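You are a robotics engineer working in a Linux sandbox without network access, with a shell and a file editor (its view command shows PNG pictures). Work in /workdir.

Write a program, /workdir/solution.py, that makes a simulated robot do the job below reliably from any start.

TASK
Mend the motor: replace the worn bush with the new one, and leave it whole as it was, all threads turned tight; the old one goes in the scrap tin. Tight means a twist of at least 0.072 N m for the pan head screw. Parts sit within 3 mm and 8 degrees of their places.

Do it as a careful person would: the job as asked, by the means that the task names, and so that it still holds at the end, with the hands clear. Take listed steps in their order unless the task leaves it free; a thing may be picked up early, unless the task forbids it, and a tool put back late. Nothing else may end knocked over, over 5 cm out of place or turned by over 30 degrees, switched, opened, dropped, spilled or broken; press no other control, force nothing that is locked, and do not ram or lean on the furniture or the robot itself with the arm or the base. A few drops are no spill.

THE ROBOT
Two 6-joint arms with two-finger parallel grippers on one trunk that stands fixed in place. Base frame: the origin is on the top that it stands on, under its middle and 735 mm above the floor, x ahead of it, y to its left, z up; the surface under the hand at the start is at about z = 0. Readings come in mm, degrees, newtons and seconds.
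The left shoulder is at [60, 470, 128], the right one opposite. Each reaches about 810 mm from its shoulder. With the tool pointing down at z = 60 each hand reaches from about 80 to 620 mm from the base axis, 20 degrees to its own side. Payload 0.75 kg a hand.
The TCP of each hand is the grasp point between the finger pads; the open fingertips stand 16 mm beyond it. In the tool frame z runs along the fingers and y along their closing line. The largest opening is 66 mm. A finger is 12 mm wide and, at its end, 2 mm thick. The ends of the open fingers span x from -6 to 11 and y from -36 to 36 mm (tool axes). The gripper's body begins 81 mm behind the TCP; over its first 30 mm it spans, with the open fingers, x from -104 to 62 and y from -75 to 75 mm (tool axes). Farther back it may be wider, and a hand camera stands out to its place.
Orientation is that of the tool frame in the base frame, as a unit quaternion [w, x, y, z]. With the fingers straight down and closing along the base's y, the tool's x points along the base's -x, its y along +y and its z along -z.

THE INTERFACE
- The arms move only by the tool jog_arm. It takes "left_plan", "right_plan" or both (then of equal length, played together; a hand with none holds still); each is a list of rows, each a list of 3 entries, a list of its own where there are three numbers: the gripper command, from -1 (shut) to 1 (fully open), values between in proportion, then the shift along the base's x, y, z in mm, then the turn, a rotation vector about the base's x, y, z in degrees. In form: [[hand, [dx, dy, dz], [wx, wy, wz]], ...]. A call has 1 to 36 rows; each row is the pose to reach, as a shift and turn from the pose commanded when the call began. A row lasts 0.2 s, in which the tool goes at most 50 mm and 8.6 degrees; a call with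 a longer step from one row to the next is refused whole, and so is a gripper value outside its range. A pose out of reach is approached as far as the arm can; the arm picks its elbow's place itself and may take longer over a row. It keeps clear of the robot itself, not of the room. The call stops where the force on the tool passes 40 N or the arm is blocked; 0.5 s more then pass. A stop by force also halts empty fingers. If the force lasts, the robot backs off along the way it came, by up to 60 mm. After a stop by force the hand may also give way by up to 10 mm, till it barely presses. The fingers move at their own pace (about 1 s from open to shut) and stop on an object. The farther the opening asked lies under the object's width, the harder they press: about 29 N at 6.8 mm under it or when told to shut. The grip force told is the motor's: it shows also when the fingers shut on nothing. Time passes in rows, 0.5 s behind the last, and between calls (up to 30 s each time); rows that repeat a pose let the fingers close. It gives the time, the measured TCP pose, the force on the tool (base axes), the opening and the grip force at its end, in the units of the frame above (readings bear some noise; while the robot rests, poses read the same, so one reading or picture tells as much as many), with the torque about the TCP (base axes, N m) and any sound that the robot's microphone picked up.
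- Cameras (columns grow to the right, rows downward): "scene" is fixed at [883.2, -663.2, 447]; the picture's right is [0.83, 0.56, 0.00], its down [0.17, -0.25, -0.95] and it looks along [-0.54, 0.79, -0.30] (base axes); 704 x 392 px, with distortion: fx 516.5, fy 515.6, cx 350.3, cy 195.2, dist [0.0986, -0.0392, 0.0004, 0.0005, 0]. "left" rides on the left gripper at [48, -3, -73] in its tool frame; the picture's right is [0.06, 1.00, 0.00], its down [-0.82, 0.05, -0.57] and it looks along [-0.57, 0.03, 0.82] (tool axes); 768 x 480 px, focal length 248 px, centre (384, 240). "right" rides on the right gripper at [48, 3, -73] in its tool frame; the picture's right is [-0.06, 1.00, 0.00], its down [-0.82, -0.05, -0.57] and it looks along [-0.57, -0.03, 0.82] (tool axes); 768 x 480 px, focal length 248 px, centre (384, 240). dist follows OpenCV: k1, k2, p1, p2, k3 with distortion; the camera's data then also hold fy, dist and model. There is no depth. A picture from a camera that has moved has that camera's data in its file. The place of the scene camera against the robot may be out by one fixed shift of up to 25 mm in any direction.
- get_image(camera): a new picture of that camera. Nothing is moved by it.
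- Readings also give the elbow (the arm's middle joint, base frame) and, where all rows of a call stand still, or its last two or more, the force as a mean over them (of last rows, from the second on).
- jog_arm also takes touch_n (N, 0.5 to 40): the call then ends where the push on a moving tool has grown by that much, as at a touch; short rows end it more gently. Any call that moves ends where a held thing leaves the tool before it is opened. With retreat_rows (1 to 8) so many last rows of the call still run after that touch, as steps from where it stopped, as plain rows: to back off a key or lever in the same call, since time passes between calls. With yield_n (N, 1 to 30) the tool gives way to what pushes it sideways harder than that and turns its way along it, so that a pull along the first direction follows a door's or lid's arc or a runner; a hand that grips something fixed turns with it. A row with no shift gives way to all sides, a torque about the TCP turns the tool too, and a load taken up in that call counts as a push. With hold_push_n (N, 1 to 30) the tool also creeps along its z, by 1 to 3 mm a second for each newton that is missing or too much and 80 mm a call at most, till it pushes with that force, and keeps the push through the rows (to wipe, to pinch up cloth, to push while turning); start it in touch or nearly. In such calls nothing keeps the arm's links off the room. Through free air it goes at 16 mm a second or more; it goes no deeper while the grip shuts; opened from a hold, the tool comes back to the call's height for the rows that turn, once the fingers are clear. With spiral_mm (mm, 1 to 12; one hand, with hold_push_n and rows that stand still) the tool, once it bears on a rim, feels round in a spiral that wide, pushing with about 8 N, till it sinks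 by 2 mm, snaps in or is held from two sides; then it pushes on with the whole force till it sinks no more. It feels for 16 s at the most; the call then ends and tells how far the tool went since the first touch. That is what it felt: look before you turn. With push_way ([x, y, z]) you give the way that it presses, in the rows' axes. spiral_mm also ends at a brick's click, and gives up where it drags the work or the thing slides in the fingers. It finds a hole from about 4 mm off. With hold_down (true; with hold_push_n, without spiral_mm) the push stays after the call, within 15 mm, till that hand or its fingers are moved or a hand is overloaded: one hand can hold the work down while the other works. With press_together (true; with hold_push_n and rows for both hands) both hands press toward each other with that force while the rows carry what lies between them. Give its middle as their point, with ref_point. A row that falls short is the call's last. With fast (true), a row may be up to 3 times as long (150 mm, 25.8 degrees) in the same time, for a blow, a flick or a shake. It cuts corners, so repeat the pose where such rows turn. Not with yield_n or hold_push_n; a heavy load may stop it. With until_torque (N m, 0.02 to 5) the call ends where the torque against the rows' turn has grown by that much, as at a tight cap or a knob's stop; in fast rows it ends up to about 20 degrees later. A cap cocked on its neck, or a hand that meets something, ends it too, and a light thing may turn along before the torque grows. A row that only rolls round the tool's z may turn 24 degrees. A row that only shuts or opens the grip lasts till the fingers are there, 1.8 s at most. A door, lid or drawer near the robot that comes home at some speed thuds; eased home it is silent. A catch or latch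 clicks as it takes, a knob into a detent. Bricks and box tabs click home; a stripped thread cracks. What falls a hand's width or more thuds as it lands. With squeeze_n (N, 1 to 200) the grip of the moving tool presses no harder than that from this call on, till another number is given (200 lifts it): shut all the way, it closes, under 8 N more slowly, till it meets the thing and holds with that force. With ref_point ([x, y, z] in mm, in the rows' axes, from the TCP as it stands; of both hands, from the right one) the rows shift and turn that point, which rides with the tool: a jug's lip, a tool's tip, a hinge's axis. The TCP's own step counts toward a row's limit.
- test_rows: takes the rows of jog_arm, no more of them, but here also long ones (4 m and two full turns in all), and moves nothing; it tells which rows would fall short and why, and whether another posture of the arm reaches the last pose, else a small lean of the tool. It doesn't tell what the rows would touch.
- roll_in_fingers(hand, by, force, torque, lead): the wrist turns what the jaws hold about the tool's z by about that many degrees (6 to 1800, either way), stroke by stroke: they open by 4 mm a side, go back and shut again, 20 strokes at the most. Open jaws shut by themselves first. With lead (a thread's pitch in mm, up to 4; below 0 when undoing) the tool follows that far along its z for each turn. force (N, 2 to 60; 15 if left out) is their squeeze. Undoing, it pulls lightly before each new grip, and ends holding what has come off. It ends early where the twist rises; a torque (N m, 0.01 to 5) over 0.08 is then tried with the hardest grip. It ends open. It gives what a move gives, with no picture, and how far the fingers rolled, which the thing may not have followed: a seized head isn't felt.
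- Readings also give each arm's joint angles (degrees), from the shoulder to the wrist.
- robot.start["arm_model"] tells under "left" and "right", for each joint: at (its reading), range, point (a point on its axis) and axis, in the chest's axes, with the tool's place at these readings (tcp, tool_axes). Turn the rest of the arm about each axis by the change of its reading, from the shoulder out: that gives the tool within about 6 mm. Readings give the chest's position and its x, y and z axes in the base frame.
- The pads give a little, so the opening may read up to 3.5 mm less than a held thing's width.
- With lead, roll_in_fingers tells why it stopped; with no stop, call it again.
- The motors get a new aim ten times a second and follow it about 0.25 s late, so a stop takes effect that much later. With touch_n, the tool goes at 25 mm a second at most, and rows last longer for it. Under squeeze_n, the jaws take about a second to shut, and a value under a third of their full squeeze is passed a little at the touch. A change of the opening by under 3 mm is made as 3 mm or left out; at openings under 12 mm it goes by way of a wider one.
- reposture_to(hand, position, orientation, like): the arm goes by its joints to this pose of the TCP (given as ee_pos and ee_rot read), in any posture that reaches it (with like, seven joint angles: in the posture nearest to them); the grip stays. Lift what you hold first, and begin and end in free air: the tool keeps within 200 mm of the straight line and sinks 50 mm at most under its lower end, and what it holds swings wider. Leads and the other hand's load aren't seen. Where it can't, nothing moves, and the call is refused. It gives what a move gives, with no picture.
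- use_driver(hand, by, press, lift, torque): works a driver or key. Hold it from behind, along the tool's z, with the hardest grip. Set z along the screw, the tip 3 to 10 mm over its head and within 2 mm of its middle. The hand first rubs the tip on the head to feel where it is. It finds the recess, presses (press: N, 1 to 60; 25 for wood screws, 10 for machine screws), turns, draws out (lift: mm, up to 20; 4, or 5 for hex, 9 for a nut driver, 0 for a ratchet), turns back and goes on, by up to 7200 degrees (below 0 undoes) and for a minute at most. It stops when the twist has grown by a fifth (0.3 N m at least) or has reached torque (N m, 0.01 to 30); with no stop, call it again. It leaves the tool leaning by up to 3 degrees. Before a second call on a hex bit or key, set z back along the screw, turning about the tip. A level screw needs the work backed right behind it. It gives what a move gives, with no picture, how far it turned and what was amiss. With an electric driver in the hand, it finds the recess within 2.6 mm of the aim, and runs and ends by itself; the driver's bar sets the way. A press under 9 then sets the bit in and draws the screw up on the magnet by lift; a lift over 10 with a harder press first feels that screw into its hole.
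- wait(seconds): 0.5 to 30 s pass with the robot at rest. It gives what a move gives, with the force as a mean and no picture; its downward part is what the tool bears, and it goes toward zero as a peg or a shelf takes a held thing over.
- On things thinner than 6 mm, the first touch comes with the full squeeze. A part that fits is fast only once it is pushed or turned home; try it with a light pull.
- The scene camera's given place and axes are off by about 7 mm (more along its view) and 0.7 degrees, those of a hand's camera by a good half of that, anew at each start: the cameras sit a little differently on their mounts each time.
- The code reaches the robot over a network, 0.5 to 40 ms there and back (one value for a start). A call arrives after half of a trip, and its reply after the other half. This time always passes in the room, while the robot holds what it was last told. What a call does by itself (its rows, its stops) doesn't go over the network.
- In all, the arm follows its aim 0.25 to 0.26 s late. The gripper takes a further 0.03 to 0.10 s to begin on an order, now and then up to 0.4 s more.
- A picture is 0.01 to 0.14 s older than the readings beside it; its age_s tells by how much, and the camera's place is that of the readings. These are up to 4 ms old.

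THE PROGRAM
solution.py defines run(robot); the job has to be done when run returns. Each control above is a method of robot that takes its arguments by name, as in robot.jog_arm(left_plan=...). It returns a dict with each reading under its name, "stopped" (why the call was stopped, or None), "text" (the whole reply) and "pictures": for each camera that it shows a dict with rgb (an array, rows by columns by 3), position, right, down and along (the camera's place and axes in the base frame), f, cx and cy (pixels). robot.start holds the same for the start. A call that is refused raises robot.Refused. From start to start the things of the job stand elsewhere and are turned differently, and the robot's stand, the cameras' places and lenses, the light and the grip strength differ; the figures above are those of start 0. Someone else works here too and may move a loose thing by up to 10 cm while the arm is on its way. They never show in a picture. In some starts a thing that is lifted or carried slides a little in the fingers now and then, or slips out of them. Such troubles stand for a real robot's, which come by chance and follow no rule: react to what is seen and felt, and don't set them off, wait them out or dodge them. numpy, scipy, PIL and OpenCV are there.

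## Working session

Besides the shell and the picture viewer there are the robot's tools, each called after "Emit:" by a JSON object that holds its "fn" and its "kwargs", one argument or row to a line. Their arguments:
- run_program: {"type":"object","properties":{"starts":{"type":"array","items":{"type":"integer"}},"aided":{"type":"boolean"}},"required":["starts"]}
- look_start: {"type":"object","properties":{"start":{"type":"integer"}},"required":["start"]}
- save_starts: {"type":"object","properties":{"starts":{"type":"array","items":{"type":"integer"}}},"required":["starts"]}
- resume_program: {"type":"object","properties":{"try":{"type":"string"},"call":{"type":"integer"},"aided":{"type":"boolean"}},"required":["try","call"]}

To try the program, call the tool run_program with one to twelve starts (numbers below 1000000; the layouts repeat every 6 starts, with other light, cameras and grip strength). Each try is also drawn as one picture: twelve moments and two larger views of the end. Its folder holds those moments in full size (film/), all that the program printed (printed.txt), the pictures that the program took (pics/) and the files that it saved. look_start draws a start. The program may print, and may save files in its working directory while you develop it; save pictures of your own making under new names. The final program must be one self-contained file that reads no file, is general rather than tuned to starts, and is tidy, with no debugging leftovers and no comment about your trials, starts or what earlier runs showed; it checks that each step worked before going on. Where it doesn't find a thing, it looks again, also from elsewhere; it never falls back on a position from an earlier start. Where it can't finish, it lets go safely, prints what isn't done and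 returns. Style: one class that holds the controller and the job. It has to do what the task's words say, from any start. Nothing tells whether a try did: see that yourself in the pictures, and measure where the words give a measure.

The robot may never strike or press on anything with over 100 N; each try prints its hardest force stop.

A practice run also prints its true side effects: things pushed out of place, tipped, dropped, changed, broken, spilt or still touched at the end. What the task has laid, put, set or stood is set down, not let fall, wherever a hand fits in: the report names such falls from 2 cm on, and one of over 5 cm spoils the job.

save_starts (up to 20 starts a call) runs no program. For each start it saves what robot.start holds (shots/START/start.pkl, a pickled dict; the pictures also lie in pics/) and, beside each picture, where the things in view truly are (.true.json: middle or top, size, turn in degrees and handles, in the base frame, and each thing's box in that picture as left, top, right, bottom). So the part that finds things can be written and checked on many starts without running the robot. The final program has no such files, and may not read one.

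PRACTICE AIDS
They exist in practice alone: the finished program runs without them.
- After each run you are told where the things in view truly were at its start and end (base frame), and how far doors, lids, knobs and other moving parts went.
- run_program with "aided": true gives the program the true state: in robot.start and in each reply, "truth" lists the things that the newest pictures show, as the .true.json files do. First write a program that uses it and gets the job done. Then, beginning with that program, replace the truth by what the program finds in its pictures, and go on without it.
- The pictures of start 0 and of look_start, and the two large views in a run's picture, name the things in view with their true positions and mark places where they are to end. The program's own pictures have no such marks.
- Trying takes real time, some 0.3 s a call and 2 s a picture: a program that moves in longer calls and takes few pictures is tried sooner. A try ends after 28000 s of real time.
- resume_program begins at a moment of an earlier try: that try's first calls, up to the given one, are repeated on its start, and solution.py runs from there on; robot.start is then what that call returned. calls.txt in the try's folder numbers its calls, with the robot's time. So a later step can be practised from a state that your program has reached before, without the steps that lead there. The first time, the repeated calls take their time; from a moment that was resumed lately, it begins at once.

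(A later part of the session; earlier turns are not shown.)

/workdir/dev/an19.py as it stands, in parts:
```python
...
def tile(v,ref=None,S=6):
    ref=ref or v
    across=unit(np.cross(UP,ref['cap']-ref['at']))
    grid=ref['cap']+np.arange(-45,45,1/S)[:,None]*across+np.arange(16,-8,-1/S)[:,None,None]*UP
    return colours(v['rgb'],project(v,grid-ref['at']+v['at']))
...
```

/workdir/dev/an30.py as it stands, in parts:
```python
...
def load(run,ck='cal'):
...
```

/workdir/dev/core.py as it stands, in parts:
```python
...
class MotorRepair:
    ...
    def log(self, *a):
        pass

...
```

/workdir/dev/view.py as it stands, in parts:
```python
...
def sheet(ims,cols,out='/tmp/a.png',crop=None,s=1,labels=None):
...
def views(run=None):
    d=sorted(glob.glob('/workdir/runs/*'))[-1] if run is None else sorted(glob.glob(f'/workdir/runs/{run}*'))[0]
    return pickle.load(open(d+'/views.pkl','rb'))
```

```bash
cd /workdir
for s in 12 18 39 1 22 4 35 29; do echo "=== $s"; grep -v "] view" runs/056_start$s/log.txt | grep -E "HEARD|STOP|LOST|AGAIN|VERDICT|SEATED|GRASP|REFUSED|Traceback|over tin|cap lift|not seen" | grep -v "STOP.*torque" | cut -c1-150 | awk '{$1="";print}' | sed 's/  */ /g' | tr '\n' ';' | cut -c1-1500; echo; echo "misses: $(grep -c ' miss ' runs/056_start$s/log.txt) straddles: $(grep -c '] screw ' runs/056_start$s/log.txt)"; done
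```

```text
=== 12
 606s] STOP stopped in row 6 (right hand): the held thing left the tool; the commanded pose is now the measured one; 930s] cap lift [ 0.44 -0.74 16.89] [0.0, 0.3, -3.0]; 1003s] HEARD pop pop; 1003s] LOST on shaft bush retainer; 1141s] over tin 1.0; 1236s] SEATED new bush [0.02 0.03 1.22] 0.75 0; 1283s] SEATED felt ring [-0.08 -0.56 1.07] 0.89 0; 1325s] HEARD snap snap; 1330s] SEATED bush retainer [-0.06 -0. 1.4 ] 0.82 1; 1373s] SEATED oil slinger [ 0.09 -0.11 1.31] 0.87 0; 1431s] VERDICT [-0.5 -0.23 -0.53 -0.15] [5.3 5.6 5.6 5.6]; 2041s] STOP stopped in row 5 (right hand): the held thing left the tool; the commanded pose is now the measured one; 2069s] STOP stopped in row 6 (right hand): the held thing left the tool; the commanded pose is now the measured one; 2078s] STOP stopped in row 6 (right hand): the held thing left the tool; the commanded pose is now the measured one; 2091s] STOP stopped in row 5 (right hand): the held thing left the tool; the commanded pose is now the measured one; 2100s] STOP stopped in row 6 (right hand): the held thing left the tool; the commanded pose is now the measured one; 2108s] STOP stopped in row 5 (right hand): the held thing left the tool; the commanded pose is now the measured one; 2113s] STOP stopped in row 11 (right hand): the held thing left the tool; the commanded pose is now the measured one; 2118s] STOP stopped in row 5 (right hand): the held thing left the tool; the commanded pose is now the measured one; 2123s] STOP stopped in row

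misses: 26 straddles: 22
=== 18
 639s] STOP stopped in row 10 (right hand): the held thing left the tool; the commanded pose is now the measured one; 950s] cap lift [-0.11 0.2 18.84] [0.6, 0.1, -3.5]; 1022s] HEARD pop pop; 1131s] over tin 1.0; 1224s] SEATED new bush [-0.14 0.48 0.48] 0.67 0; 1255s] SEATED felt ring [-0.04 -0.41 1.21] 0.84 0; 1297s] HEARD snap snap; 1307s] SEATED bush retainer [-0.16 0.18 0.94] 0.84 1; 1348s] SEATED oil slinger [-0.43 0.07 1.86] 0.85 0; 1410s] VERDICT [3.25 3.75 4. 3.75] [3.7 4.3 3.99 4.01]; 1429s] VERDICT [0.5 0. 0. 0.25] [3.73 3.84 4. 3.58]; 1493s] STOP stopped in row 10 (right hand): the held thing left the tool; the commanded pose is now the measured one; 1995s] STOP stopped in row 12 (right hand): the held thing left the tool; the commanded pose is now the measured one; 2064s] STOP stopped in row 3 (right hand): the held thing left the tool; the commanded pose is now the measured one; 2070s] STOP stopped in row 5 (right hand): the held thing left the tool; the commanded pose is now the measured one; 2076s] STOP stopped in row 6 (right hand): the held thing left the tool; the commanded pose is now the measured one; 2082s] STOP stopped in row 6 (right hand): the held thing left the tool; the commanded pose is now the measured one; 2088s] STOP stopped in row 5 (right hand): the held thing left the tool; the commanded pose is now the measured one; 2107s] STOP stopped in row 5 (right hand): the held thing left the tool; the commanded pose is now the measured one; 2112s] STOP

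misses: 10 straddles: 22
=== 39
 954s] cap lift [ 0.68 0.68 18.27] [-0.3, 0.7, -2.9]; 1024s] HEARD pop pop; 1131s] over tin 1.0; 1223s] SEATED new bush [-0.07 0.13 0.96] 0.67 0; 1261s] SEATED felt ring [-0.22 -0.06 -0.04] 0.85 0; 1293s] HEARD snap snap; 1298s] SEATED bush retainer [-0.18 0.05 1.32] 0.75 1; 1330s] SEATED oil slinger [ 0.06 -0.22 0.85] 0.89 0; 1388s] VERDICT [ 8.75 -0.18 -0.19 0.2 ] [5.41 5.6 5.6 5.6 ]; 1404s] VERDICT [ 0.24 -0.09 -0.43 2.57] [5.6 5.6 5.6 5.6]; 2031s] STOP stopped in row 6 (right hand): the held thing left the tool; the commanded pose is now the measured one; 2037s] STOP stopped in row 6 (right hand): the held thing left the tool; the commanded pose is now the measured one; 2041s] STOP stopped in row 10 (right hand): the held thing left the tool; the commanded pose is now the measured one; 2071s] STOP stopped in row 8 (right hand): the held thing left the tool; the commanded pose is now the measured one; 2092s] STOP stopped in row 5 (right hand): the held thing left the tool; the commanded pose is now the measured one; 2248s] STOP stopped in row 4 (right hand): the held thing left the tool; the commanded pose is now the measured one; 2253s] STOP stopped in row 4 (right hand): the held thing left the tool; the commanded pose is now the measured one; 2270s] STOP stopped in row 8 (right hand): the held thing left the tool; the commanded pose is now the measured one; 2289s] STOP stopped in row 5 (right hand): the held thing left the tool; the commanded pose is now the measured on

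misses: 14 straddles: 24
=== 1
 941s] cap lift [-3.72 -3.42 8.62] [-2.9, -4.8, -10.8]; 1074s] STOP stopped in row 6 (right hand): the held thing left the tool; the commanded pose is now the measured one; 1175s] cap lift [-1.71 -0.68 14.63] [-0.1, 0.2, -3.1]; 1248s] HEARD pop pop; 1248s] LOST on shaft bush retainer; 1375s] over tin 1.0; 1461s] SEATED new bush [-0.05 -0.05 0.53] 0.67 0; 1504s] SEATED felt ring [-0.5 -0.03 1.26] 0.85 0; 1537s] HEARD snap snap; 1542s] SEATED bush retainer [-0.37 0.02 1.65] 0.73 1; 1586s] SEATED oil slinger [-0.26 0.06 0.71] 0.85 0; 1642s] VERDICT [-0.25 -0.25 -0.5 0. ] [2.49 4.21 3.1 3.6 ]; 2285s] STOP stopped in row 6 (right hand): the held thing left the tool; the commanded pose is now the measured one; 2292s] STOP stopped in row 6 (right hand): the held thing left the tool; the commanded pose is now the measured one; 2298s] STOP stopped in row 6 (right hand): the held thing left the tool; the commanded pose is now the measured one; 2309s] STOP stopped in row 6 (right hand): the held thing left the tool; the commanded pose is now the measured one; 2313s] STOP stopped in row 10 (right hand): the held thing left the tool; the commanded pose is now the measured one; 2329s] STOP stopped in row 6 (right hand): the held thing left the tool; the commanded pose is now the measured one; 2336s] STOP stopped in row 6 (right hand): the held thing left the tool; the commanded pose is now the measured one; 2342s] STOP stopped in row 6 (right hand): the held thing left the tool; the comman

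misses: 4 straddles: 25
=== 22
 932s] cap lift [-0.59 0.28 15.8 ] [0.1, 0.8, -2.6]; 1004s] HEARD pop pop; 1004s] LOST on shaft bush retainer; 1124s] GRASP MISSED 16.0 0.0; 1150s] over tin 1.0; 1238s] SEATED new bush [-0.14 0.22 0.67] 0.76 0; 1278s] SEATED felt ring [-0.02 -0.43 2.15] 0.85 0; 1310s] HEARD snap snap; 1320s] SEATED bush retainer [-0.21 0.14 1.65] 0.76 1; 1361s] SEATED oil slinger [-0.02 -0.07 0.71] 0.84 0; 1430s] VERDICT [-2.25 -0.9 4.62 -0.47] [4.55 5.6 5.6 5.6 ]; 1471s] VERDICT [0. 1.75 0.25 0.45] [4.22 5.47 4.04 5.6 ]; 2119s] STOP stopped in row 5 (right hand): the held thing left the tool; the commanded pose is now the measured one; 2179s] STOP stopped in row 4 (right hand): the held thing left the tool; the commanded pose is now the measured one; 2328s] STOP stopped in row 3 (right hand): the held thing left the tool; the commanded pose is now the measured one; 2366s] STOP stopped in row 6 (right hand): the held thing left the tool; the commanded pose is now the measured one;

misses: 10 straddles: 21
=== 4
 958s] cap lift [-0.97 -0.27 16.31] [0.7, 1.1, -3.3]; 1030s] HEARD pop pop; 1127s] GRASP MISSED 16.0 0.0; 1151s] over tin 1.0; 1237s] SEATED new bush [-0.43 0.03 1.79] 0.67 0; 1276s] SEATED felt ring [-0.24 -0.02 2.25] 0.85 0; 1314s] AGAIN bush retainer; 1365s] SEATED bush retainer [-0.02 -0.05 1.9 ] 0.85 0; 1385s] HEARD snap snap; 1390s] SEATED bush retainer [-0.16 0.14 1.2 ] 0.85 1; 1430s] SEATED oil slinger [ 0.03 -0.1 0.59] 0.84 0; 1482s] VERDICT [-0.25 0.25 -0.5 0. ] [3.02 4.45 3.54 3.93]; 1570s] STOP stopped in row 6 (right hand): the held thing left the tool; the commanded pose is now the measured one; 1626s] STOP stopped in row 6 (right hand): the held thing left the tool; the commanded pose is now the measured one; 1647s] STOP stopped in row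 6 (right hand): the held thing left the tool; the commanded pose is now the measured one; 1653s] STOP stopped in row 6 (right hand): the held thing left the tool; the commanded pose is now the measured one; 1659s] STOP stopped in row 6 (right hand): the held thing left the tool; the commanded pose is now the measured one; 1665s] STOP stopped in row 6 (right hand): the held thing left the tool; the commanded pose is now the measured one; 1936s] STOP stopped in row 4 (right hand): the held thing left the tool; the commanded pose is now the measured one; 2193s] STOP stopped in row 12 (right hand): the held thing left the tool; the commanded pose is now the measured one; 2214s] STOP stopped in row 12 (right hand): the held thing left

misses: 18 straddles: 23
=== 35
 780s] STOP stopped in row 5 (right hand): the held thing left the tool; the commanded pose is now the measured one; 977s] cap lift [ 0.06 0.6 16.3 ] [-0.7, 0.1, -3.1]; 1048s] HEARD pop pop; 1156s] over tin 1.0; 1250s] SEATED new bush [-0.07 0.11 0.91] 0.69 0; 1293s] SEATED felt ring [-0.39 -0.04 2.01] 0.82 0; 1338s] HEARD snap snap; 1348s] SEATED bush retainer [-0.17 0.2 0.98] 0.82 1; 1388s] SEATED oil slinger [-0.03 -0.05 0.95] 0.84 0; 1445s] VERDICT [-0.5 -0.5 -0.75 -0.25] [2.65 4.13 3.4 3.38]; 1590s] STOP stopped in row 6 (right hand): the held thing left the tool; the commanded pose is now the measured one; 1611s] STOP stopped in row 6 (right hand): the held thing left the tool; the commanded pose is now the measured one; 2126s] STOP stopped in row 4 (right hand): the held thing left the tool; the commanded pose is now the measured one; 2145s] STOP stopped in row 10 (right hand): the held thing left the tool; the commanded pose is now the measured one; 2154s] STOP stopped in row 10 (right hand): the held thing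 left the tool; the commanded pose is now the measured one; 2181s] STOP stopped in row 12 (right hand): the held thing left the tool; the commanded pose is now the measured one; 2213s] STOP stopped in row 6 (right hand): the held thing left the tool; the commanded pose is now the measured one; 2220s] STOP stopped in row 6 (right hand): the held thing left the tool; the commanded pose is now the measured one; 2225s] STOP stopped in row 5 (right hand): the held thing 

misses: 17 straddles: 23
=== 29
 872s] STOP stopped in row 12 (right hand): the held thing left the tool; the commanded pose is now the measured one; 1039s] cap lift [-0.31 -0.16 19.66] [0.3, 0.7, -2.5]; 1112s] HEARD pop pop; 1227s] over tin 1.0; 1313s] SEATED new bush [-0.07 0.54 -0.03] 0.73 0; 1354s] SEATED felt ring [-0.06 -0.21 1.48] 0.8 0; 1400s] HEARD snap snap; 1405s] SEATED bush retainer [-0.26 -0.05 1.29] 0.84 1; 1450s] SEATED oil slinger [-0.6 0.05 1.52] 0.87 0; 1511s] VERDICT [-0.25 3.75 6. -0.25] [3.52 4.19 3.66 4.05]; 1531s] VERDICT [-0.61 -0.55 5.35 -0.52] [5.6 5.6 5.6 5.6]; 1545s] VERDICT [ 0. -0.25 6. 0.25] [3.88 4.88 4.92 3.83]; 1618s] VERDICT [-0.25 -0.25 6. 0. ] [3.65 4.79 4.77 3.67]; 1638s] VERDICT [-0.25 -0.8 5.96 0.25] [4.2 5.6 5.6 4.71]; 1645s] VERDICT [2.75 2.25 5.75 3.5 ] [2.84 4.41 4.02 3.23]; 1712s] VERDICT [1.5 0.25 0.25 0.25] [2.93 4.34 3.16 4.11]; 1919s] STOP stopped in row 4 (right hand): the held thing left the tool; the commanded pose is now the measured one; 2142s] STOP stopped in row 8 (right hand): the held thing left the tool; the commanded pose is now the measured one; 2443s] STOP stopped in row 4 (right hand): the held thing left the tool; the commanded pose is now the measured one; 2448s] STOP stopped in row 6 (right hand): the held thing left the tool; the commanded pose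 is now the measured one; 2454s] STOP stopped in row 6 (right hand): the held thing left the tool; the commanded pose is now the measured one; 2459s] STOP stopped in row 2 (right hand): the held thing

misses: 29 straddles: 28
```

```bash
cd /workdir && for s in 22 4 12; do echo "=== $s"; grep -v "^ " runs/056_start$s/log.txt | sed -n '/CHECKPOINT way/,/CHECKPOINT scrap/p' | cut -c1-200; done
```

```text
=== 22
[598 1107s] CHECKPOINT way call 598
[598 1107s] TRUTH [('new bush', [480.0, 100.0, 22.0], 0), (' slinger', [375.0, -203.0, 16.0], 0), ('orn bush', [334.0, 40.0, 22.0], 0), ('er motor', [413.0, -50.0, 87.0], 0)]
[603 1110s] view 39 left tip [399.63 226.72 195.32] gap 66.0
[603 1110s] tin [388.43 247.53] [ 88. 108.] 9186.0
[608 1115s] view 40 left tip [337.05  40.73  75.  ] gap 66.0
[608 1115s] ring worn bush [334.43  36.96  12.  ] 0.63 0.98 [0.12 0.13] -0.89
[610 1118s] settled 0 [ 0.15 -0.36  0.01  0.01 -0.02  0.05]
[615 1123s] settled 4 [-0.5  -0.59  0.74  0.1   0.03 -0.05]
[616 1124s] GRASP MISSED 16.0 0.0
[622 1129s] view 41 left tip [335.08  35.27  75.36] gap 66.0
[622 1129s] ring worn bush [354.58  17.24  12.  ] 0.29 0.45 [-0.01  0.  ] -0.09
[622 1129s] ring worn bush [352.11  25.38  12.  ] 0.25 0.36 [-0.01 -0.01] 0.01
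[622 1129s] ring worn bush [341.62  18.28  12.  ] 0.21 0.35 [-0.   -0.01] 0.02
[622 1129s] ring worn bush [355.2   36.36  12.  ] 0.2 0.22 [-0.01 -0.02] 0.08
[622 1129s] ring worn bush [347.73  30.6   12.  ] 0.19 0.09 [-0.01 -0.01] 0.03
[622 1129s] ring worn bush [335.45  21.23  12.  ] 0.15 0.05 [-0.    0.01] 0.0
[622 1129s] ring worn bush [354.53  56.1   12.  ] 0.15 0.04 [-0.01 -0.01] 0.07
[622 1129s] ring worn bush [354.38  46.91  12.  ] 0.15 0.05 [-0.01 -0.01] 0.1
[622 1129s] ring worn bush [347.61  40.61  12.  ] 0.15 0.09 [-0.   -0.01] 0.06
[622 1129s] ring worn bush [326.61  16.23  12.  ] 0.14 0.04 [ 0. -0.] 0.04
[622 1129s] ring worn bush [339.65  29.17  12.  ] 0.14 0.04 [0.   0.01] -0.01
[622 1129s] ring worn bush [340.86  36.36  12.  ] 0.14 0.02 [0.   0.01] -0.01
[626 1133s] view 42 left tip [333.04  39.26 194.83] gap 66.0
[626 1133s] ring worn bush [391.09  35.96  12.  ] 0.61 0.95 [0.09 0.08] -0.93
[630 1137s] view 43 left tip [388.59  35.16  72.  ] gap 66.0
[630 1137s] ring worn bush [392.59  36.01  12.  ] 0.61 0.98 [0.13 0.18] -0.82
[632 1139s] settled 0 [ 0.72  0.37  2.34 -0.17 -0.1   0.03]
[635 1142s] settled 2 [-0.13 -0.1   0.37 -0.34  0.08  0.11]
[638 1144s] view 44 left tip [394.08  33.75  25.4 ] gap 14.6
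[638 1144s] took worn bush [ 6.65 -0.   27.94] [ 6.07  0.05 28.13] 0.98 14.6 28.4
[642 1150s] view 45 left tip [389.94 247.21  71.29] gap 14.6
[642 1150s] over tin 1.0
[644 1152s] set down worn bush [ 0.92 -1.56 -0.14] [-0.9, -0.4, 6.0]
[648 1158s] CHECKPOINT scrap call 648
=== 4
[601 1114s] CHECKPOINT way call 601
[601 1114s] TRUTH [('new bush', [480.0, 100.0, 22.0], 0), ('orn bush', [336.0, 43.0, 22.0], 0), ('er motor', [415.0, -49.0, 87.0], 0)]
[606 1118s] view 38 left tip [401.62 228.89 195.35] gap 66.0
[606 1118s] tin [388.5  247.63] [ 88. 108.] 9248.0
[611 1122s] view 39 left tip [339.    42.74  74.64] gap 66.0
[611 1122s] ring worn bush [337.37  39.69  12.  ] 0.63 0.96 [0.11 0.08] -0.98
[613 1125s] settled 0 [-0.43 -0.74  0.12  0.03  0.05  0.05]
[614 1126s] settled 0 [-0.8  -0.2   0.84 -0.03  0.13  0.01]
[615 1127s] GRASP MISSED 16.0 0.0
[621 1133s] view 40 left tip [338.07  39.38  75.7 ] gap 66.0
[621 1133s] ring worn bush [356.44  17.67  12.  ] 0.26 0.35 [ 0. -0.] -0.15
[621 1133s] ring worn bush [352.63  27.26  12.  ] 0.25 0.31 [-0.01 -0.01] -0.02
[621 1133s] ring worn bush [341.25  20.26  12.  ] 0.23 0.35 [0. 0.] 0.0
[621 1133s] ring worn bush [357.68  37.69  12.  ] 0.21 0.29 [ 0.   -0.01] 0.06
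[621 1133s] ring worn bush [348.7  33.4  12. ] 0.18 0.05 [-0. -0.] 0.02
[621 1133s] ring worn bush [344.94  28.39  12.  ] 0.17 0.09 [ 0. -0.] 0.02
[621 1133s] ring worn bush [351.88  43.4   12.  ] 0.15 0.04 [ 0.   -0.01] 0.05
[621 1133s] ring worn bush [340.89  36.28  12.  ] 0.15 0.04 [0. 0.] -0.02
[621 1133s] ring worn bush [334.09  21.19  12.  ] 0.14 0.09 [0. 0.] 0.02
[621 1133s] ring worn bush [342.26  44.67  12.  ] 0.14 0.02 [ 0. -0.] 0.01
[621 1133s] ring worn bush [355.46  57.41  12.  ] 0.13 0.0 [-0.   -0.01] 0.06
[621 1133s] ring worn bush [349.29  51.74  12.  ] 0.13 0.0 [ 0.   -0.01] 0.05
[625 1136s] view 41 left tip [337.33  38.08 195.24] gap 66.0
[625 1136s] ring worn bush [385.52  94.08  12.  ] 0.61 0.96 [0.05 0.03] -0.96
[629 1140s] view 42 left tip [384.53  94.01  74.92] gap 66.0
[629 1140s] ring worn bush [386.78  94.61  12.  ] 0.63 0.96 [0.12 0.14] -1.03
[631 1143s] settled 0 [0.55 0.   0.02 0.15 0.14 0.38]
[632 1144s] settled 0 [ 0.27  0.05  0.9  -0.14 -0.02  0.41]
[635 1146s] view 43 left tip [388.31  92.57  23.66] gap 14.2
[635 1146s] took worn bush [ 6.02 -0.   26.31] [ 5.88  0.1  26.35] 1.0 14.2 32.9
[639 1151s] view 44 left tip [389.75 245.71  70.39] gap 14.2
[639 1151s] over tin 1.0
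[641 1154s] set down worn bush [1.48 0.34 0.29] [-2.3, 1.0, 6.7]
[645 1160s] CHECKPOINT scrap call 645
=== 12
[614 1117s] CHECKPOINT way call 614
[614 1117s] TRUTH [('new bush', [480.0, 100.0, 22.0], 0), ('orn bush', [334.0, 45.0, 22.0], 0), ('er motor', [415.0, -50.0, 87.0], 0)]
[619 1121s] view 39 left tip [399.27 231.36 192.09] gap 66.0
[619 1121s] tin [390.24 250.1 ] [ 88. 108.] 9180.0
[624 1126s] view 40 left tip [335.59  46.56  74.21] gap 66.0
[624 1126s] ring worn bush [333.96  45.55  12.  ] 0.63 0.89 [0.09 0.09] -0.9
[626 1128s] settled 0 [-0.1  -1.96  2.01 -0.38  0.15 -0.02]
[631 1134s] settled 4 [-0.7  -0.62  0.02 -0.48  0.43 -0.47]
[634 1135s] view 41 left tip [335.82  44.41  25.11] gap 14.8
[634 1135s] took worn bush [ 5.84 -0.   27.89] [ 5.4  -0.1  28.03] 0.93 14.8 27.9
[638 1141s] view 42 left tip [390.65 248.81  70.63] gap 14.8
[638 1141s] over tin 1.0
[640 1143s] set down worn bush [ 0.02  0.   -0.53] [-1.8, 0.8, 6.7]
[644 1150s] CHECKPOINT scrap call 644
```

```bash
cd /workdir && cat > dev/an31.py <<'EOF'
import sys,re,glob
for d in sorted(glob.glob(f'runs/{sys.argv[1]}_start*')):
    L=open(d+'/log.txt').read().split('\n'); out=[]; cur=''
    for l in L:
        m=re.search(r'\] torque ([\d.]+) (True|False) ([-\d.]+) \[(.*)\] ([\d.]+)',l)
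        if m:
            g=float(m[5]); held=6.9<g<10.5
            c=('F' if m[1]=='0.05' else 'T') if m[2]=='True' and held else ('x' if not held else ('.' if m[1]=='0.05' else ','))
            cur+=c
        if ' miss ' in l: cur+='m'
        if '] screw ' in l: cur+='|'
        m=re.search(r'CHECKPOINT (\w+)',l)
        if m:
            if cur and m[1][0] in 'tu': out.append(m[1]+':'+cur)
            cur=''
    print(d[-7:]); print('   '+'  '.join(o for o in out if o[0]=='u')); [print('   '+o) for o in out if o[0]=='t']
EOF
python3 dev/an31.py 056
```

```text
_start1
   u225:|..|  u45:|..|  u315:|..|m  u135:|..|
   t225:||FF|,TT
   t45:||FF|,,TxT
   t315:|m|FF|TT
   t135:|mm||FF|TT
start12
   u225:|..|  u45:|..|  u315:|..|  u135:|..|
   t225:|m|F.FF|TT
   t45:||FF|TT
   t315:|mmmmmmmmmmmmmmmmmmm|mxFxF|Tmm|,TT
   t135:|mm|m|F.FF|TT
start14
   u225:|..|  u45:|..|  u315:|..|mm|mm|  u135:|..|
start18
   u225:|..|  u45:|..|  u315:|..|mmm|  u135:|..|
   t225:|m|FF|TT
   t45:||FF|T,TT
   t315:|mmm|FF|TT
   t135:|mm|m|FF|TT
start22
   u225:|..|  u45:|..|  u315:|..|  u135:|..|
   t225:|mm|FF|,,T,TT
   t45:||FF|TT
   t315:|mm|FmF|TxT
   t135:|mmmmm||FF|,TT
start25
   u225:|..|  u45:|..|  u315:|..|  u135:|..|
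start29
   u225:|..|  u45:|..|  u315:|..|mm|  u135:|mm|..|mm|mm|mm
   t225:|mm|FF|TxT
   t45:|mm||FF|,T,T,,TT
   t315:|mmm|mm|FF|,TxT
   t135:|mm|mmmmm|m|FmF|Tm,TT
start33
   u225:|..|  u45:|..|  u315:|..|mmm|mmm|mm|mmm  u135:|mm|x..|
start35
   u225:|..|  u45:|..|  u315:|..|mm|  u135:|x..|
   t225:|m|F.FF|TT
   t45:|mm|FF|,,,,,,,,,,
   t315:|mmmmmm||FF|mTT
   t135:|mmm|m|FF|,T,,mTT
start39
   u225:|..|  u45:|..|  u315:|..|mm|mmm|m  u135:|..|
   t225:||FF|x,TT
   t45:||FF|TT
   t315:|m|FF|Txmm|T
   t135:|mmm|mm|FF|,T,T,TT
_start4
   u225:|..|  u45:|.mm|.|  u315:|.xm.|m  u135:|m..|
   t225:|m|FF|,TT
   t45:||FF|TT
   t315:|mm|mmm|mFxF|xxTmm|T
   t135:|mmmm|FF|TT
_start8
   u225:|..|  u45:|..|  u315:|..|  u135:|m..|
```

```bash
cd /workdir && grep -l "GRASP MISSED" runs/05*/log.txt; grep -v "^ " runs/056_start4/log.txt | grep -v "] view" | sed -n '/CHECKPOINT on1/,/CHECKPOINT on2/p' | cut -c1-170; echo; grep -v "^ " runs/056_start29/log.txt | grep -v "] view" | sed -n '/CHECKPOINT on3/,/CHECKPOINT capon/p' | grep -E "heads|VERDICT|TRUE|cap in hand|heights|posts" | cut -c1-230
```

```text
runs/050_start37/log.txt
runs/056_start14/log.txt
runs/056_start22/log.txt
runs/056_start33/log.txt
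runs/056_start4/log.txt
runs/056_start8/log.txt
[745 1276s] CHECKPOINT on1 call 745
[745 1276s] TRUTH [('new bush', [431.0, -49.0, 90.0], 0), ('elt ring', [431.0, -48.0, 104.0], 0), (' slinger', [377.0, -200.0, 16.0], 0), ('retainer', [387.0, -266.0, 27.
[751 1283s] ring bush retainer [ 384.43 -267.63   12.  ] 0.54 0.85 [0.02 0.03] -0.24
[754 1286s] settled 1 [ 0.52 -0.3   0.49  0.1  -0.41 -0.04]
[756 1288s] settled 1 [-0.4  -0.41  0.5  -0.25 -0.13 -0.02]
[759 1290s] took bush retainer [ 8.33  0.   28.28] [ 7.86 -0.17 28.43] 0.78 28.1 32.9
[764 1298s] posts 3 [-0.29 -0.06 -0.02] [-0.06 -0.06  0.05  0.01  0.01  0.05]
[764 1298s] in hand bush retainer [ 0.35 -0.09 -0.  ] [ 0.09 -0.19  0.  ] [-0.49 -0.21  0.  ] 0.85
[768 1303s] settled 3 [-0.03 -0.37  1.45 -0.55 -0.44  0.06]
[769 1304s] pressing 0.8 [2.94 2.54 5.12] [-0.6, -1.0, 12.9] 28.1
[770 1307s] pressing 1.2 [0.64 1.29 4.11] [0.6, 2.1, 2.6] 28.1
[771 1309s] pressing 1.6 [0.88 1.39 4.07] [3.4, 2.5, 2.2] 28.1
[772 1312s] pressing 2.0 [0.3  1.49 3.54] [2.4, 1.4, 2.5] 28.1
[773 1314s] AGAIN bush retainer
[777 1324s] set down bush retainer [ 1.23  2.14 -0.17] [-4.4, -0.5, 12.1]
[783 1328s] ring bush retainer [ 385.47 -266.05   12.  ] 0.55 0.89 [0.02 0.03] -0.25
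[785 1331s] settled 0 [-1.47 -0.99  0.9   0.07  0.34  0.14]
[788 1334s] settled 2 [-0.09  0.24  0.07 -0.08 -0.16  0.3 ]
[791 1336s] took bush retainer [ 7.34  0.   29.04] [ 7.87 -0.27 28.87] 0.8 28.1 33.1
[795 1343s] posts 3 [ 0.26  0.25 -0.05] [ 0.01 -0.02 -0.01  0.01  0.    0.02]
[795 1343s] in hand bush retainer [ 0.14 -0.17 -0.  ] [ 0.19 -0.24 -0.  ] [ 0.09 -0.15 -0.  ] 0.82
[799 1348s] settled 3 [ 0.3   0.37 -0.74  0.09 -0.61  0.08]
[800 1349s] pressing 0.8 [0.62 1.03 4.41] [3.7, 4.9, 0.5] 28.1
[801 1352s] pressing 1.2 [-0.09  0.61  1.31] [4.7, 4.8, 0.4] 28.1
[802 1354s] pressing 1.6 [-0.07  0.52 -0.68] [4.3, 4.6, 0.6] 28.1
[804 1358s] pressing 0.6 [ 0.09  1.26 -0.8 ] [-3.2, -2.1, 8.7] 28.1
[805 1359s] push 15 [-0.4, -1.0, 14.7] [ 2.45  3.92 -0.14] 0
[806 1360s] push 20 [-1.3, -2.0, 17.3] [ 1.73  3.42 -5.85] 0
[812 1365s] posts 3 [ 0.26 -0.88 -1.05] [ 0.01 -0.05 -0.    0.09 -0.01 -0.05]
[812 1365s] SEATED bush retainer [-0.02 -0.05  1.9 ] 0.85 0
[815 1369s] settled 1 [-0.78  0.27 -0.86 -0.08  0.19  0.04]
[824 1378s] settled 8 [ 0.47 -0.78 -1.62  0.39 -0.78  0.  ]
[827 1380s] took bush retainer [ 8.29 -0.   30.22] [ 8.28 -0.32 30.22] 0.78 27.7 33.3
[829 1382s] push 15 [-1.3, -2.5, 14.1] [2.49 4.   0.  ] 0
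[830 1384s] push 20 [0.4, -0.5, 22.4] [ 2.38  4.09 -0.32] 0
[831 1385s] HEARD  snap snap
[831 1385s] push 25 [-1.5, -2.0, 23.0] [ 1.71  3.67 -3.  ] 1
[837 1390s] posts 3 [ 0.23  0.1  -0.05] [-0.01 -0.01 -0.05  0.07  0.06 -0.06]
[837 1390s] SEATED bush retainer [-0.16  0.14  1.2 ] 0.85 1
[837 1390s] CHECKPOINT on2 call 837

[869 1459s] posts 4 [ 0.12 -0.07 -0.39] [ 0.06  0.02 -0.06  0.02  0.04 -0.08 -0.05  0.05]
[887 1476s] cap in hand [-0.2   0.52  0.03] [-0.08 -0.39  0.41] 29
[900 1496s] cap in hand [0.06 0.01 0.02] [ 0.09 -0.07  0.26] 25
[903 1499s] cap in hand [-0.01  0.03  0.02] [-0.05 -0.06 -0.  ] 26
[903 1499s] heads [[-0.7, 0.0], [0.7, 0.8], [-0.0, 1.0], [0.3, -0.0]] [0.76 0.85 0.98 0.38]
[907 1503s] heights [ 9.    4.75 10.75  5.25] [16.19 16.59 16.55 16.22]
[907 1503s] TRUE ([([431.0, -50.0, 120.0], 0)], [(126.0, 0), (126.0, 0), (127.0, 0), (126.0, 0)])
[916 1511s] heights [ 4.5   8.5  10.75  4.5 ] [7.08 6.41 6.94 6.55]
[916 1511s] TRUE ([([431.0, -50.0, 110.0], 1)], [(117.0, 1), (120.0, 20), (117.0, 1), (117.0, 1)])
[916 1511s] VERDICT [-0.25  3.75  6.   -0.25] [3.52 4.19 3.66 4.05]
[919 1513s] cap in hand [-0.01  0.03 -0.1 ] [-0.12 -0.08  0.15] 25
[919 1513s] heads [[-0.8, 0.9], [-0.3, 1.0], [0.8, 1.2], [-0.4, -1.6]] [0.95 0.84 0.87 0.29]
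[925 1518s] heights [ 8.25  4.5  10.    5.  ] [14.08 15.06 14.62 14.52]
[925 1518s] TRUE ([([431.0, -50.0, 118.0], 1)], [(124.0, 1), (125.0, 1), (125.0, 1), (125.0, 1)])
[939 1531s] heights [ 4.    4.75 10.25  4.5 ] [4.89 4.2  4.6  4.48]
[939 1531s] TRUE ([([430.0, -50.0, 108.0], 0)], [(115.0, 0), (115.0, 0), (115.0, 0), (115.0, 0)])
[939 1531s] VERDICT [-0.61 -0.55  5.35 -0.52] [5.6 5.6 5.6 5.6]
[942 1533s] cap in hand [-0.07 -0.08 -0.01] [-0.12  0.6   1.38] 26
[942 1533s] heads [[0.1, 0.5], [0.2, 1.0], [0.2, 0.7], [0.4, 0.4]] [0.84 0.87 0.87 0.27]
[945 1535s] heights [ 9.5   4.75 10.75  5.25] [15.64 16.29 15.46 16.47]
[945 1535s] TRUE ([([431.0, -49.0, 120.0], 1)], [(126.0, 1), (126.0, 1), (126.0, 1), (127.0, 1)])
[956 1545s] heights [ 4.75  4.5  10.75  5.  ] [6.72 5.72 5.68 6.77]
[956 1545s] TRUE ([([430.0, -50.0, 110.0], 1)], [(117.0, 1), (116.0, 1), (116.0, 1), (117.0, 1)])
[956 1545s] VERDICT [ 0.   -0.25  6.    0.25] [3.88 4.88 4.92 3.83]
[973 1568s] posts 4 [-0.09  0.35  0.18] [-0.01  0.03 -0.01  0.04  0.04 -0.08 -0.01  0.01]
[991 1586s] cap in hand [0.87 0.35 0.42] [-0.02 -0.67  0.19] 29
[1001 1598s] cap in hand [ 0.01  0.   -0.05] [-0.33 -0.03  0.12] 25
[1004 1602s] cap in hand [-0.1  -0.13 -4.23] [-0.31 -0.05  3.35] 29
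[1004 1602s] heads [[0.4, 0.1], [-0.1, 0.8], [-0.1, 1.5], [1.0, -0.3]] [0.93 0.84 0.93 0.27]
[1009 1607s] heights [ 9.    4.75 10.75  5.25] [15.43 15.49 14.97 15.94]
[1009 1607s] TRUE ([([431.0, -49.0, 119.0], 1)], [(126.0, 1), (125.0, 1), (125.0, 1), (126.0, 1)])
[1021 1618s] heights [ 4.5   4.5  10.75  4.75] [6.95 5.81 5.83 6.93]
[1021 1618s] TRUE ([([431.0, -49.0, 110.0], 2)], [(117.0, 2), (116.0, 2), (116.0, 2), (117.0, 2)])
[1021 1618s] VERDICT [-0.25 -0.25  6.    0.  ] [3.65 4.79 4.77 3.67]
[1024 1620s] cap in hand [ 0.01 -0.01  0.01] [0.12 0.09 0.07] 30
[1024 1620s] heads [[-0.1, 0.1], [-0.8, 0.1], [-0.7, 0.4], [0.8, -0.9]] [0.93 0.71 0.87 0.36]
[1028 1623s] heights [ 8.75  4.75 10.75  5.  ] [16.23 16.15 15.7  16.68]
[1028 1623s] TRUE ([([432.0, -49.0, 120.0], 1)], [(126.0, 1), (126.0, 1), (126.0, 1), (127.0, 1)])
[1044 1638s] heights [ 4.5   4.5  10.75  5.  ] [6.4  4.45 4.96 5.89]
[1044 1638s] TRUE ([([431.0, -49.0, 109.0], 2)], [(117.0, 2), (115.0, 0), (115.0, 2), (116.0, 2)])
[1044 1638s] VERDICT [-0.25 -0.8   5.96  0.25] [4.2  5.6  5.6  4.71]
[1047 1639s] cap in hand [-0.03  0.04 -0.03] [0.04 0.04 0.05] 29
[1047 1639s] heads [[-0.5, 0.5], [-0.9, 0.6], [-0.5, 0.6], [-1.0, 0.0]] [0.84 0.8  0.95 0.31]
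[1049 1641s] heights [ 8.25  5.   10.75  5.25] [15.36 14.63 14.38 15.61]
[1049 1641s] TRUE ([([431.0, -48.0, 119.0], 1)], [(126.0, 1), (125.0, 1), (125.0, 1), (126.0, 1)])
[1054 1645s] heights [ 7.75  7.25 10.75  8.5 ] [7.76 6.19 6.58 7.37]
[1054 1645s] TRUE ([([432.0, -49.0, 111.0], 2)], [(121.0, 12), (119.0, 33), (117.0, 1), (121.0, 11)])
[1054 1645s] VERDICT [2.75 2.25 5.75 3.5 ] [2.84 4.41 4.02 3.23]
[1071 1668s] posts 4 [ 0.25 -0.49  0.05] [-0.08 -0.11  0.03  0.04  0.15 -0.11 -0.1   0.17]
[1086 1683s] cap in hand [-0.39  0.37 -0.02] [ 0.14 -0.24  0.15] 30
[1096 1696s] cap in hand [-0.19 -0.22 -3.08] [-0.51 -0.09  1.79] 26
[1099 1699s] cap in hand [-0.01  0.01  0.03] [ 0.18  0.01 -0.01] 26
[1099 1699s] heads [[-1.4, 1.2], [1.2, -0.4], [-1.5, -0.2], [1.8, -0.2]] [0.84 0.87 0.96 0.35]
[1104 1704s] heights [4.5  4.25 4.25 4.75] [15.81 16.37 16.27 15.9 ]
[1104 1704s] TRUE ([([431.0, -49.0, 120.0], 0)], [(126.0, 0), (126.0, 0), (126.0, 0), (126.0, 0)])
[1114 1712s] heights [5.75 4.5  4.5  4.5 ] [7.67 6.26 7.44 6.49]
[1114 1712s] TRUE ([([431.0, -50.0, 111.0], 1)], [(119.0, 8), (116.0, 1), (118.0, 1), (117.0, 1)])
[1114 1712s] VERDICT [1.5  0.25 0.25 0.25] [2.93 4.34 3.16 4.11]
```

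```bash
cd /workdir && sed -n '/def screw_tips/,/def head_heights/p' dev/core.py; python3 - <<'EOF'
import json,glob
T=json.load(open(glob.glob('shots/4/*scene*.true.json')[0] if glob.glob('shots/4/*scene*.true.json') else glob.glob('shots/4/pics/*scene*.true.json')[0]))
for t in (T['things'] if isinstance(T,dict) else T): print({k:v for k,v in t.items() if k in('name','centre','top','size','yaw')})
EOF
```

```text
    def screw_tips(self, view, cap):
        """The middle and axes of the tips of the screws that hang in the cap's wide holes, in the tool's frame."""
        top, axes = view["tcp"] + view["tool"] @ cap.top, view["tool"] @ cap.axes
        holes = polar(SCREW_CIRCLE, SCREW_ANGLES)
        offsets, seen = self.screw_heads(view, top + holes @ axes.T, axes[:, 2])
        offsets = offsets @ axes * seen[:, None] * [1, 1, 0]

        def misses(values):
            return np.linalg.norm(offsets - np.r_[values[:2], 0] - np.radians(values[2]) * np.cross(UP, holes), axis=1) * seen

        values = least_squares(lambda v: np.r_[misses(v) ** 2, 0.05 * v], np.zeros(3)).x
        self.log("pattern", values, misses(values))
        return cap.top + cap.axes @ np.r_[values[:2], -SCREW_LENGTH], cap.axes @ about_z(values[2])

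    def watch_cap(self, hand):
        """Brings a hand's camera level with the cap, where it sees all four screws against the room, and looks."""
        side = self.motor[3] + 90 * np.sign(self.shoulder[hand][1])
        axes = about_z(side + 210) @ turn([0, -80, 0]) @ DOWN
        camera = self.motor[:3] + polar(135, side, 11)
        self.set_gap(hand, 4)
        self.glide(hand, camera - 70 * axes[:, 2] + 30 * UP, axes, CAMERA_AT[hand], step=20)
        self.glide(hand, camera, axes, CAMERA_AT[hand], step=10)
        self.settle(hand, camera, axes, CAMERA_AT[hand], within=2.0, height=1.5, tries=8)
        return self.look(hand)

    def dip_cap(self, hand, tips, pattern):
        """Lowers the cap by the smallest taps of the shoulder till its screws reach into the posts.
        While their tips are still clear, the wrist keeps them over the holes."""
        rest, eagerness = self.aim[hand].copy(), 0.5
        for _ in range(30):
            middle, axes = self.pose(hand, tips)
            levels = middle[2] + polar(SCREW_CIRCLE, SCREW_ANGLES) @ (axes @ pattern)[2]
            self.log("tap", eagerness, middle - self.on_shaft(POST_Z), wrap(bearing(axes @ pattern[:, 0]) - self.motor[3]), np.ptp(levels))
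            if levels.max() < POST_Z - 2.6:
                return
            joints = self.joints[hand]
            if levels.min() > POST_Z:
                position, _, jacobian = self.forward(hand, joints + self.errors[hand][:6])
                lever = jacobian[:3, 3:] + np.radians(np.cross(jacobian[3:, 3:].T, middle - position)).T
                miss = np.r_[self.motor[:2] - middle[:2], wrap(self.motor[3] - bearing(axes @ pattern[:, 0]))]
                rest[3:] += 0.4 * np.linalg.solve(np.r_[lever[:2], jacobian[5:, 3:]], miss)
            rest[1] = joints[1] + (self.band(hand, joints) + self.band_shift[hand]).mean(0)[1]
            self.send(hand, [np.r_[rest[0], self.height_tap(hand, -eagerness), rest[2:]], rest.copy()])
            sunk = middle[2] - self.pose(hand, tips)[0][2]
            eagerness += 0.5 * (int(sunk < 0.5) - int(sunk > 1.8))

    def head_heights(self, hand, cap, empty):
{'name': 'new bush', 'centre': [480.0, 100.0, 22.0], 'size': [16.0, 15.0, 20.0], 'yaw': 90.0}
{'name': 'vented end cap', 'centre': [430.0, -50.0, 104.0], 'size': [104.0, 104.0, 59.0], 'yaw': 90.0}
{'name': 'bush retainer', 'centre': [430.0, -50.0, 95.0], 'size': [29.0, 28.0, 30.0], 'yaw': 90.0}
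{'name': 'pan head screw', 'centre': [405.0, -24.0, 110.0], 'size': [9.0, 9.0, 18.0], 'yaw': 90.0}
{'name': 'pan head screw', 'centre': [405.0, -75.0, 110.0], 'size': [9.0, 9.0, 18.0], 'yaw': 90.0}
{'name': 'pan head screw', 'centre': [455.0, -75.0, 110.0], 'size': [9.0, 9.0, 18.0], 'yaw': 90.0}
{'name': 'pan head screw', 'centre': [455.0, -24.0, 110.0], 'size': [9.0, 9.0, 18.0], 'yaw': 90.0}
{'name': 'scrap tin', 'top': [390.0, 250.0, 16.0], 'size': [96.0, 76.0], 'yaw': 90.0}
{'name': 'motor leaflet', 'centre': [167.0, -18.0, 133.0], 'size': [420.0, 193.0, 265.0], 'yaw': 88.0}
{'name': 'scrap tin', 'centre': [390.0, 250.0, 23.0], 'size': [110.0, 90.0, 22.0], 'yaw': 90.0}
{'name': 'customer motor', 'centre': [415.0, -50.0, 87.0], 'size': [96.0, 126.0, 150.0], 'yaw': 90.0}
{'name': 'motor service board', 'centre': [460.0, -50.0, 19.0], 'size': [840.0, 320.0, 38.0], 'yaw': 90.0}
{'name': 'service screwdriver', 'centre': [560.0, 240.0, 27.0], 'size': [204.0, 34.0, 31.0], 'yaw': -90.0}
```

```bash
cd /workdir && cat dev/an19.py; grep -n "heights" runs/056_start*/log.txt | awk -F'[][]' '{print $1,$4}' | sed 's/runs.056_//; s/.log.txt:[0-9]*://' | tr '\n' ';' | sed 's/  */ /g'
```

```text
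import sys; sys.path.insert(0,'/workdir/dev')
from an11 import *
def tile(v,ref=None,S=6):
    ref=ref or v
    across=unit(np.cross(UP,ref['cap']-ref['at']))
    grid=ref['cap']+np.arange(-45,45,1/S)[:,None]*across+np.arange(16,-8,-1/S)[:,None,None]*UP
    return colours(v['rgb'],project(v,grid-ref['at']+v['at']))
if __name__=='__main__':
    ims=[];lab=[]
    for run in sys.argv[1:]:
        A=views(run); V=[v for v in A if 'heights' in v]
        ims.append(tile(A[V[1]['empty']],V[1])); lab.append(run+' empty')
        for v in V: ims.append(tile(v)); lab.append('%.1f %s'%(v['cap'][2]-115,v['heights']))
    sheet(ims[:27],3,labels=lab)
start1 8. 5.75 7.75 6.25;start1 5.5 5.5 5.25 5.75;start12 3.25 2.75 2.25 3.25;start12 2.25 3.75 2.5 3.25;start18 5.75 5.25 5.5 5.5 ;start18 8.5 9. 9.25 9. ;start18 7.25 5. 7. 5.5 ;start18 5.5 5. 5. 5.25;start22 7. 4.5 9.75 4.5 ;start22 2.25 7.25 10.25 5.5 ;start22 5.5 4. 3.75 4.25;start22 4. 5.75 4.25 4.5 ;start29 9. 4.75 10.75 5.25;start29 4.5 8.5 10.75 4.5 ;start29 8.25 4.5 10. 5. ;start29 4. 4.75 10.25 4.5 ;start29 9.5 4.75 10.75 5.25;start29 4.75 4.5 10.75 5. ;start29 9. 4.75 10.75 5.25;start29 4.5 4.5 10.75 4.75;start29 8.75 4.75 10.75 5. ;start29 4.5 4.5 10.75 5. ;start29 8.25 5. 10.75 5.25;start29 7.75 7.25 10.75 8.5 ;start29 4.5 4.25 4.25 4.75;start29 5.75 4.5 4.5 4.5 ;start35 7. 4.75 7.5 5. ;start35 4.25 4.25 4. 4.5 ;start39 7. 2. 1.5 2.5;start39 10.75 4. 2.5 3.5 ;start39 2. 1.75 2. 2.5 ;start39 2.5 2.25 1.5 5.25;start4 6.5 3.75 3.5 4. ;start4 3.5 4. 3.25 3.75;
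```

```bash
cd /workdir && python3 - <<'EOF'
import sys; sys.path.insert(0,'dev')
from an19 import *
ims=[];lab=[]
for run,idx in (('056_start29',[0,1,3,13]),('056_start22',[0,1,2,3]),('056_start39',[0,1,2,3])):
    A=views(run); V=[v for v in A if 'heights' in v]
    ims.append(tile(A[V[idx[0]]['empty']],V[1])); lab.append(run+' empty')
    for i in idx: v=V[i]; ims.append(tile(v)); lab.append('%.1f %s'%(v['cap'][2]-115,v['heights']))
    ims.append(tile(A[V[idx[-1]]['empty']],V[idx[-1]])); lab.append('last empty')
sheet(ims,3,labels=lab)
A=views('056_start29'); V=[v for v in A if 'heights' in v]
cv2.imwrite('/tmp/b.png',np.hstack([A[V[0]['empty']]['rgb'],V[1]['rgb']])[...,::-1])
EOF
```

```text
(no output)
```

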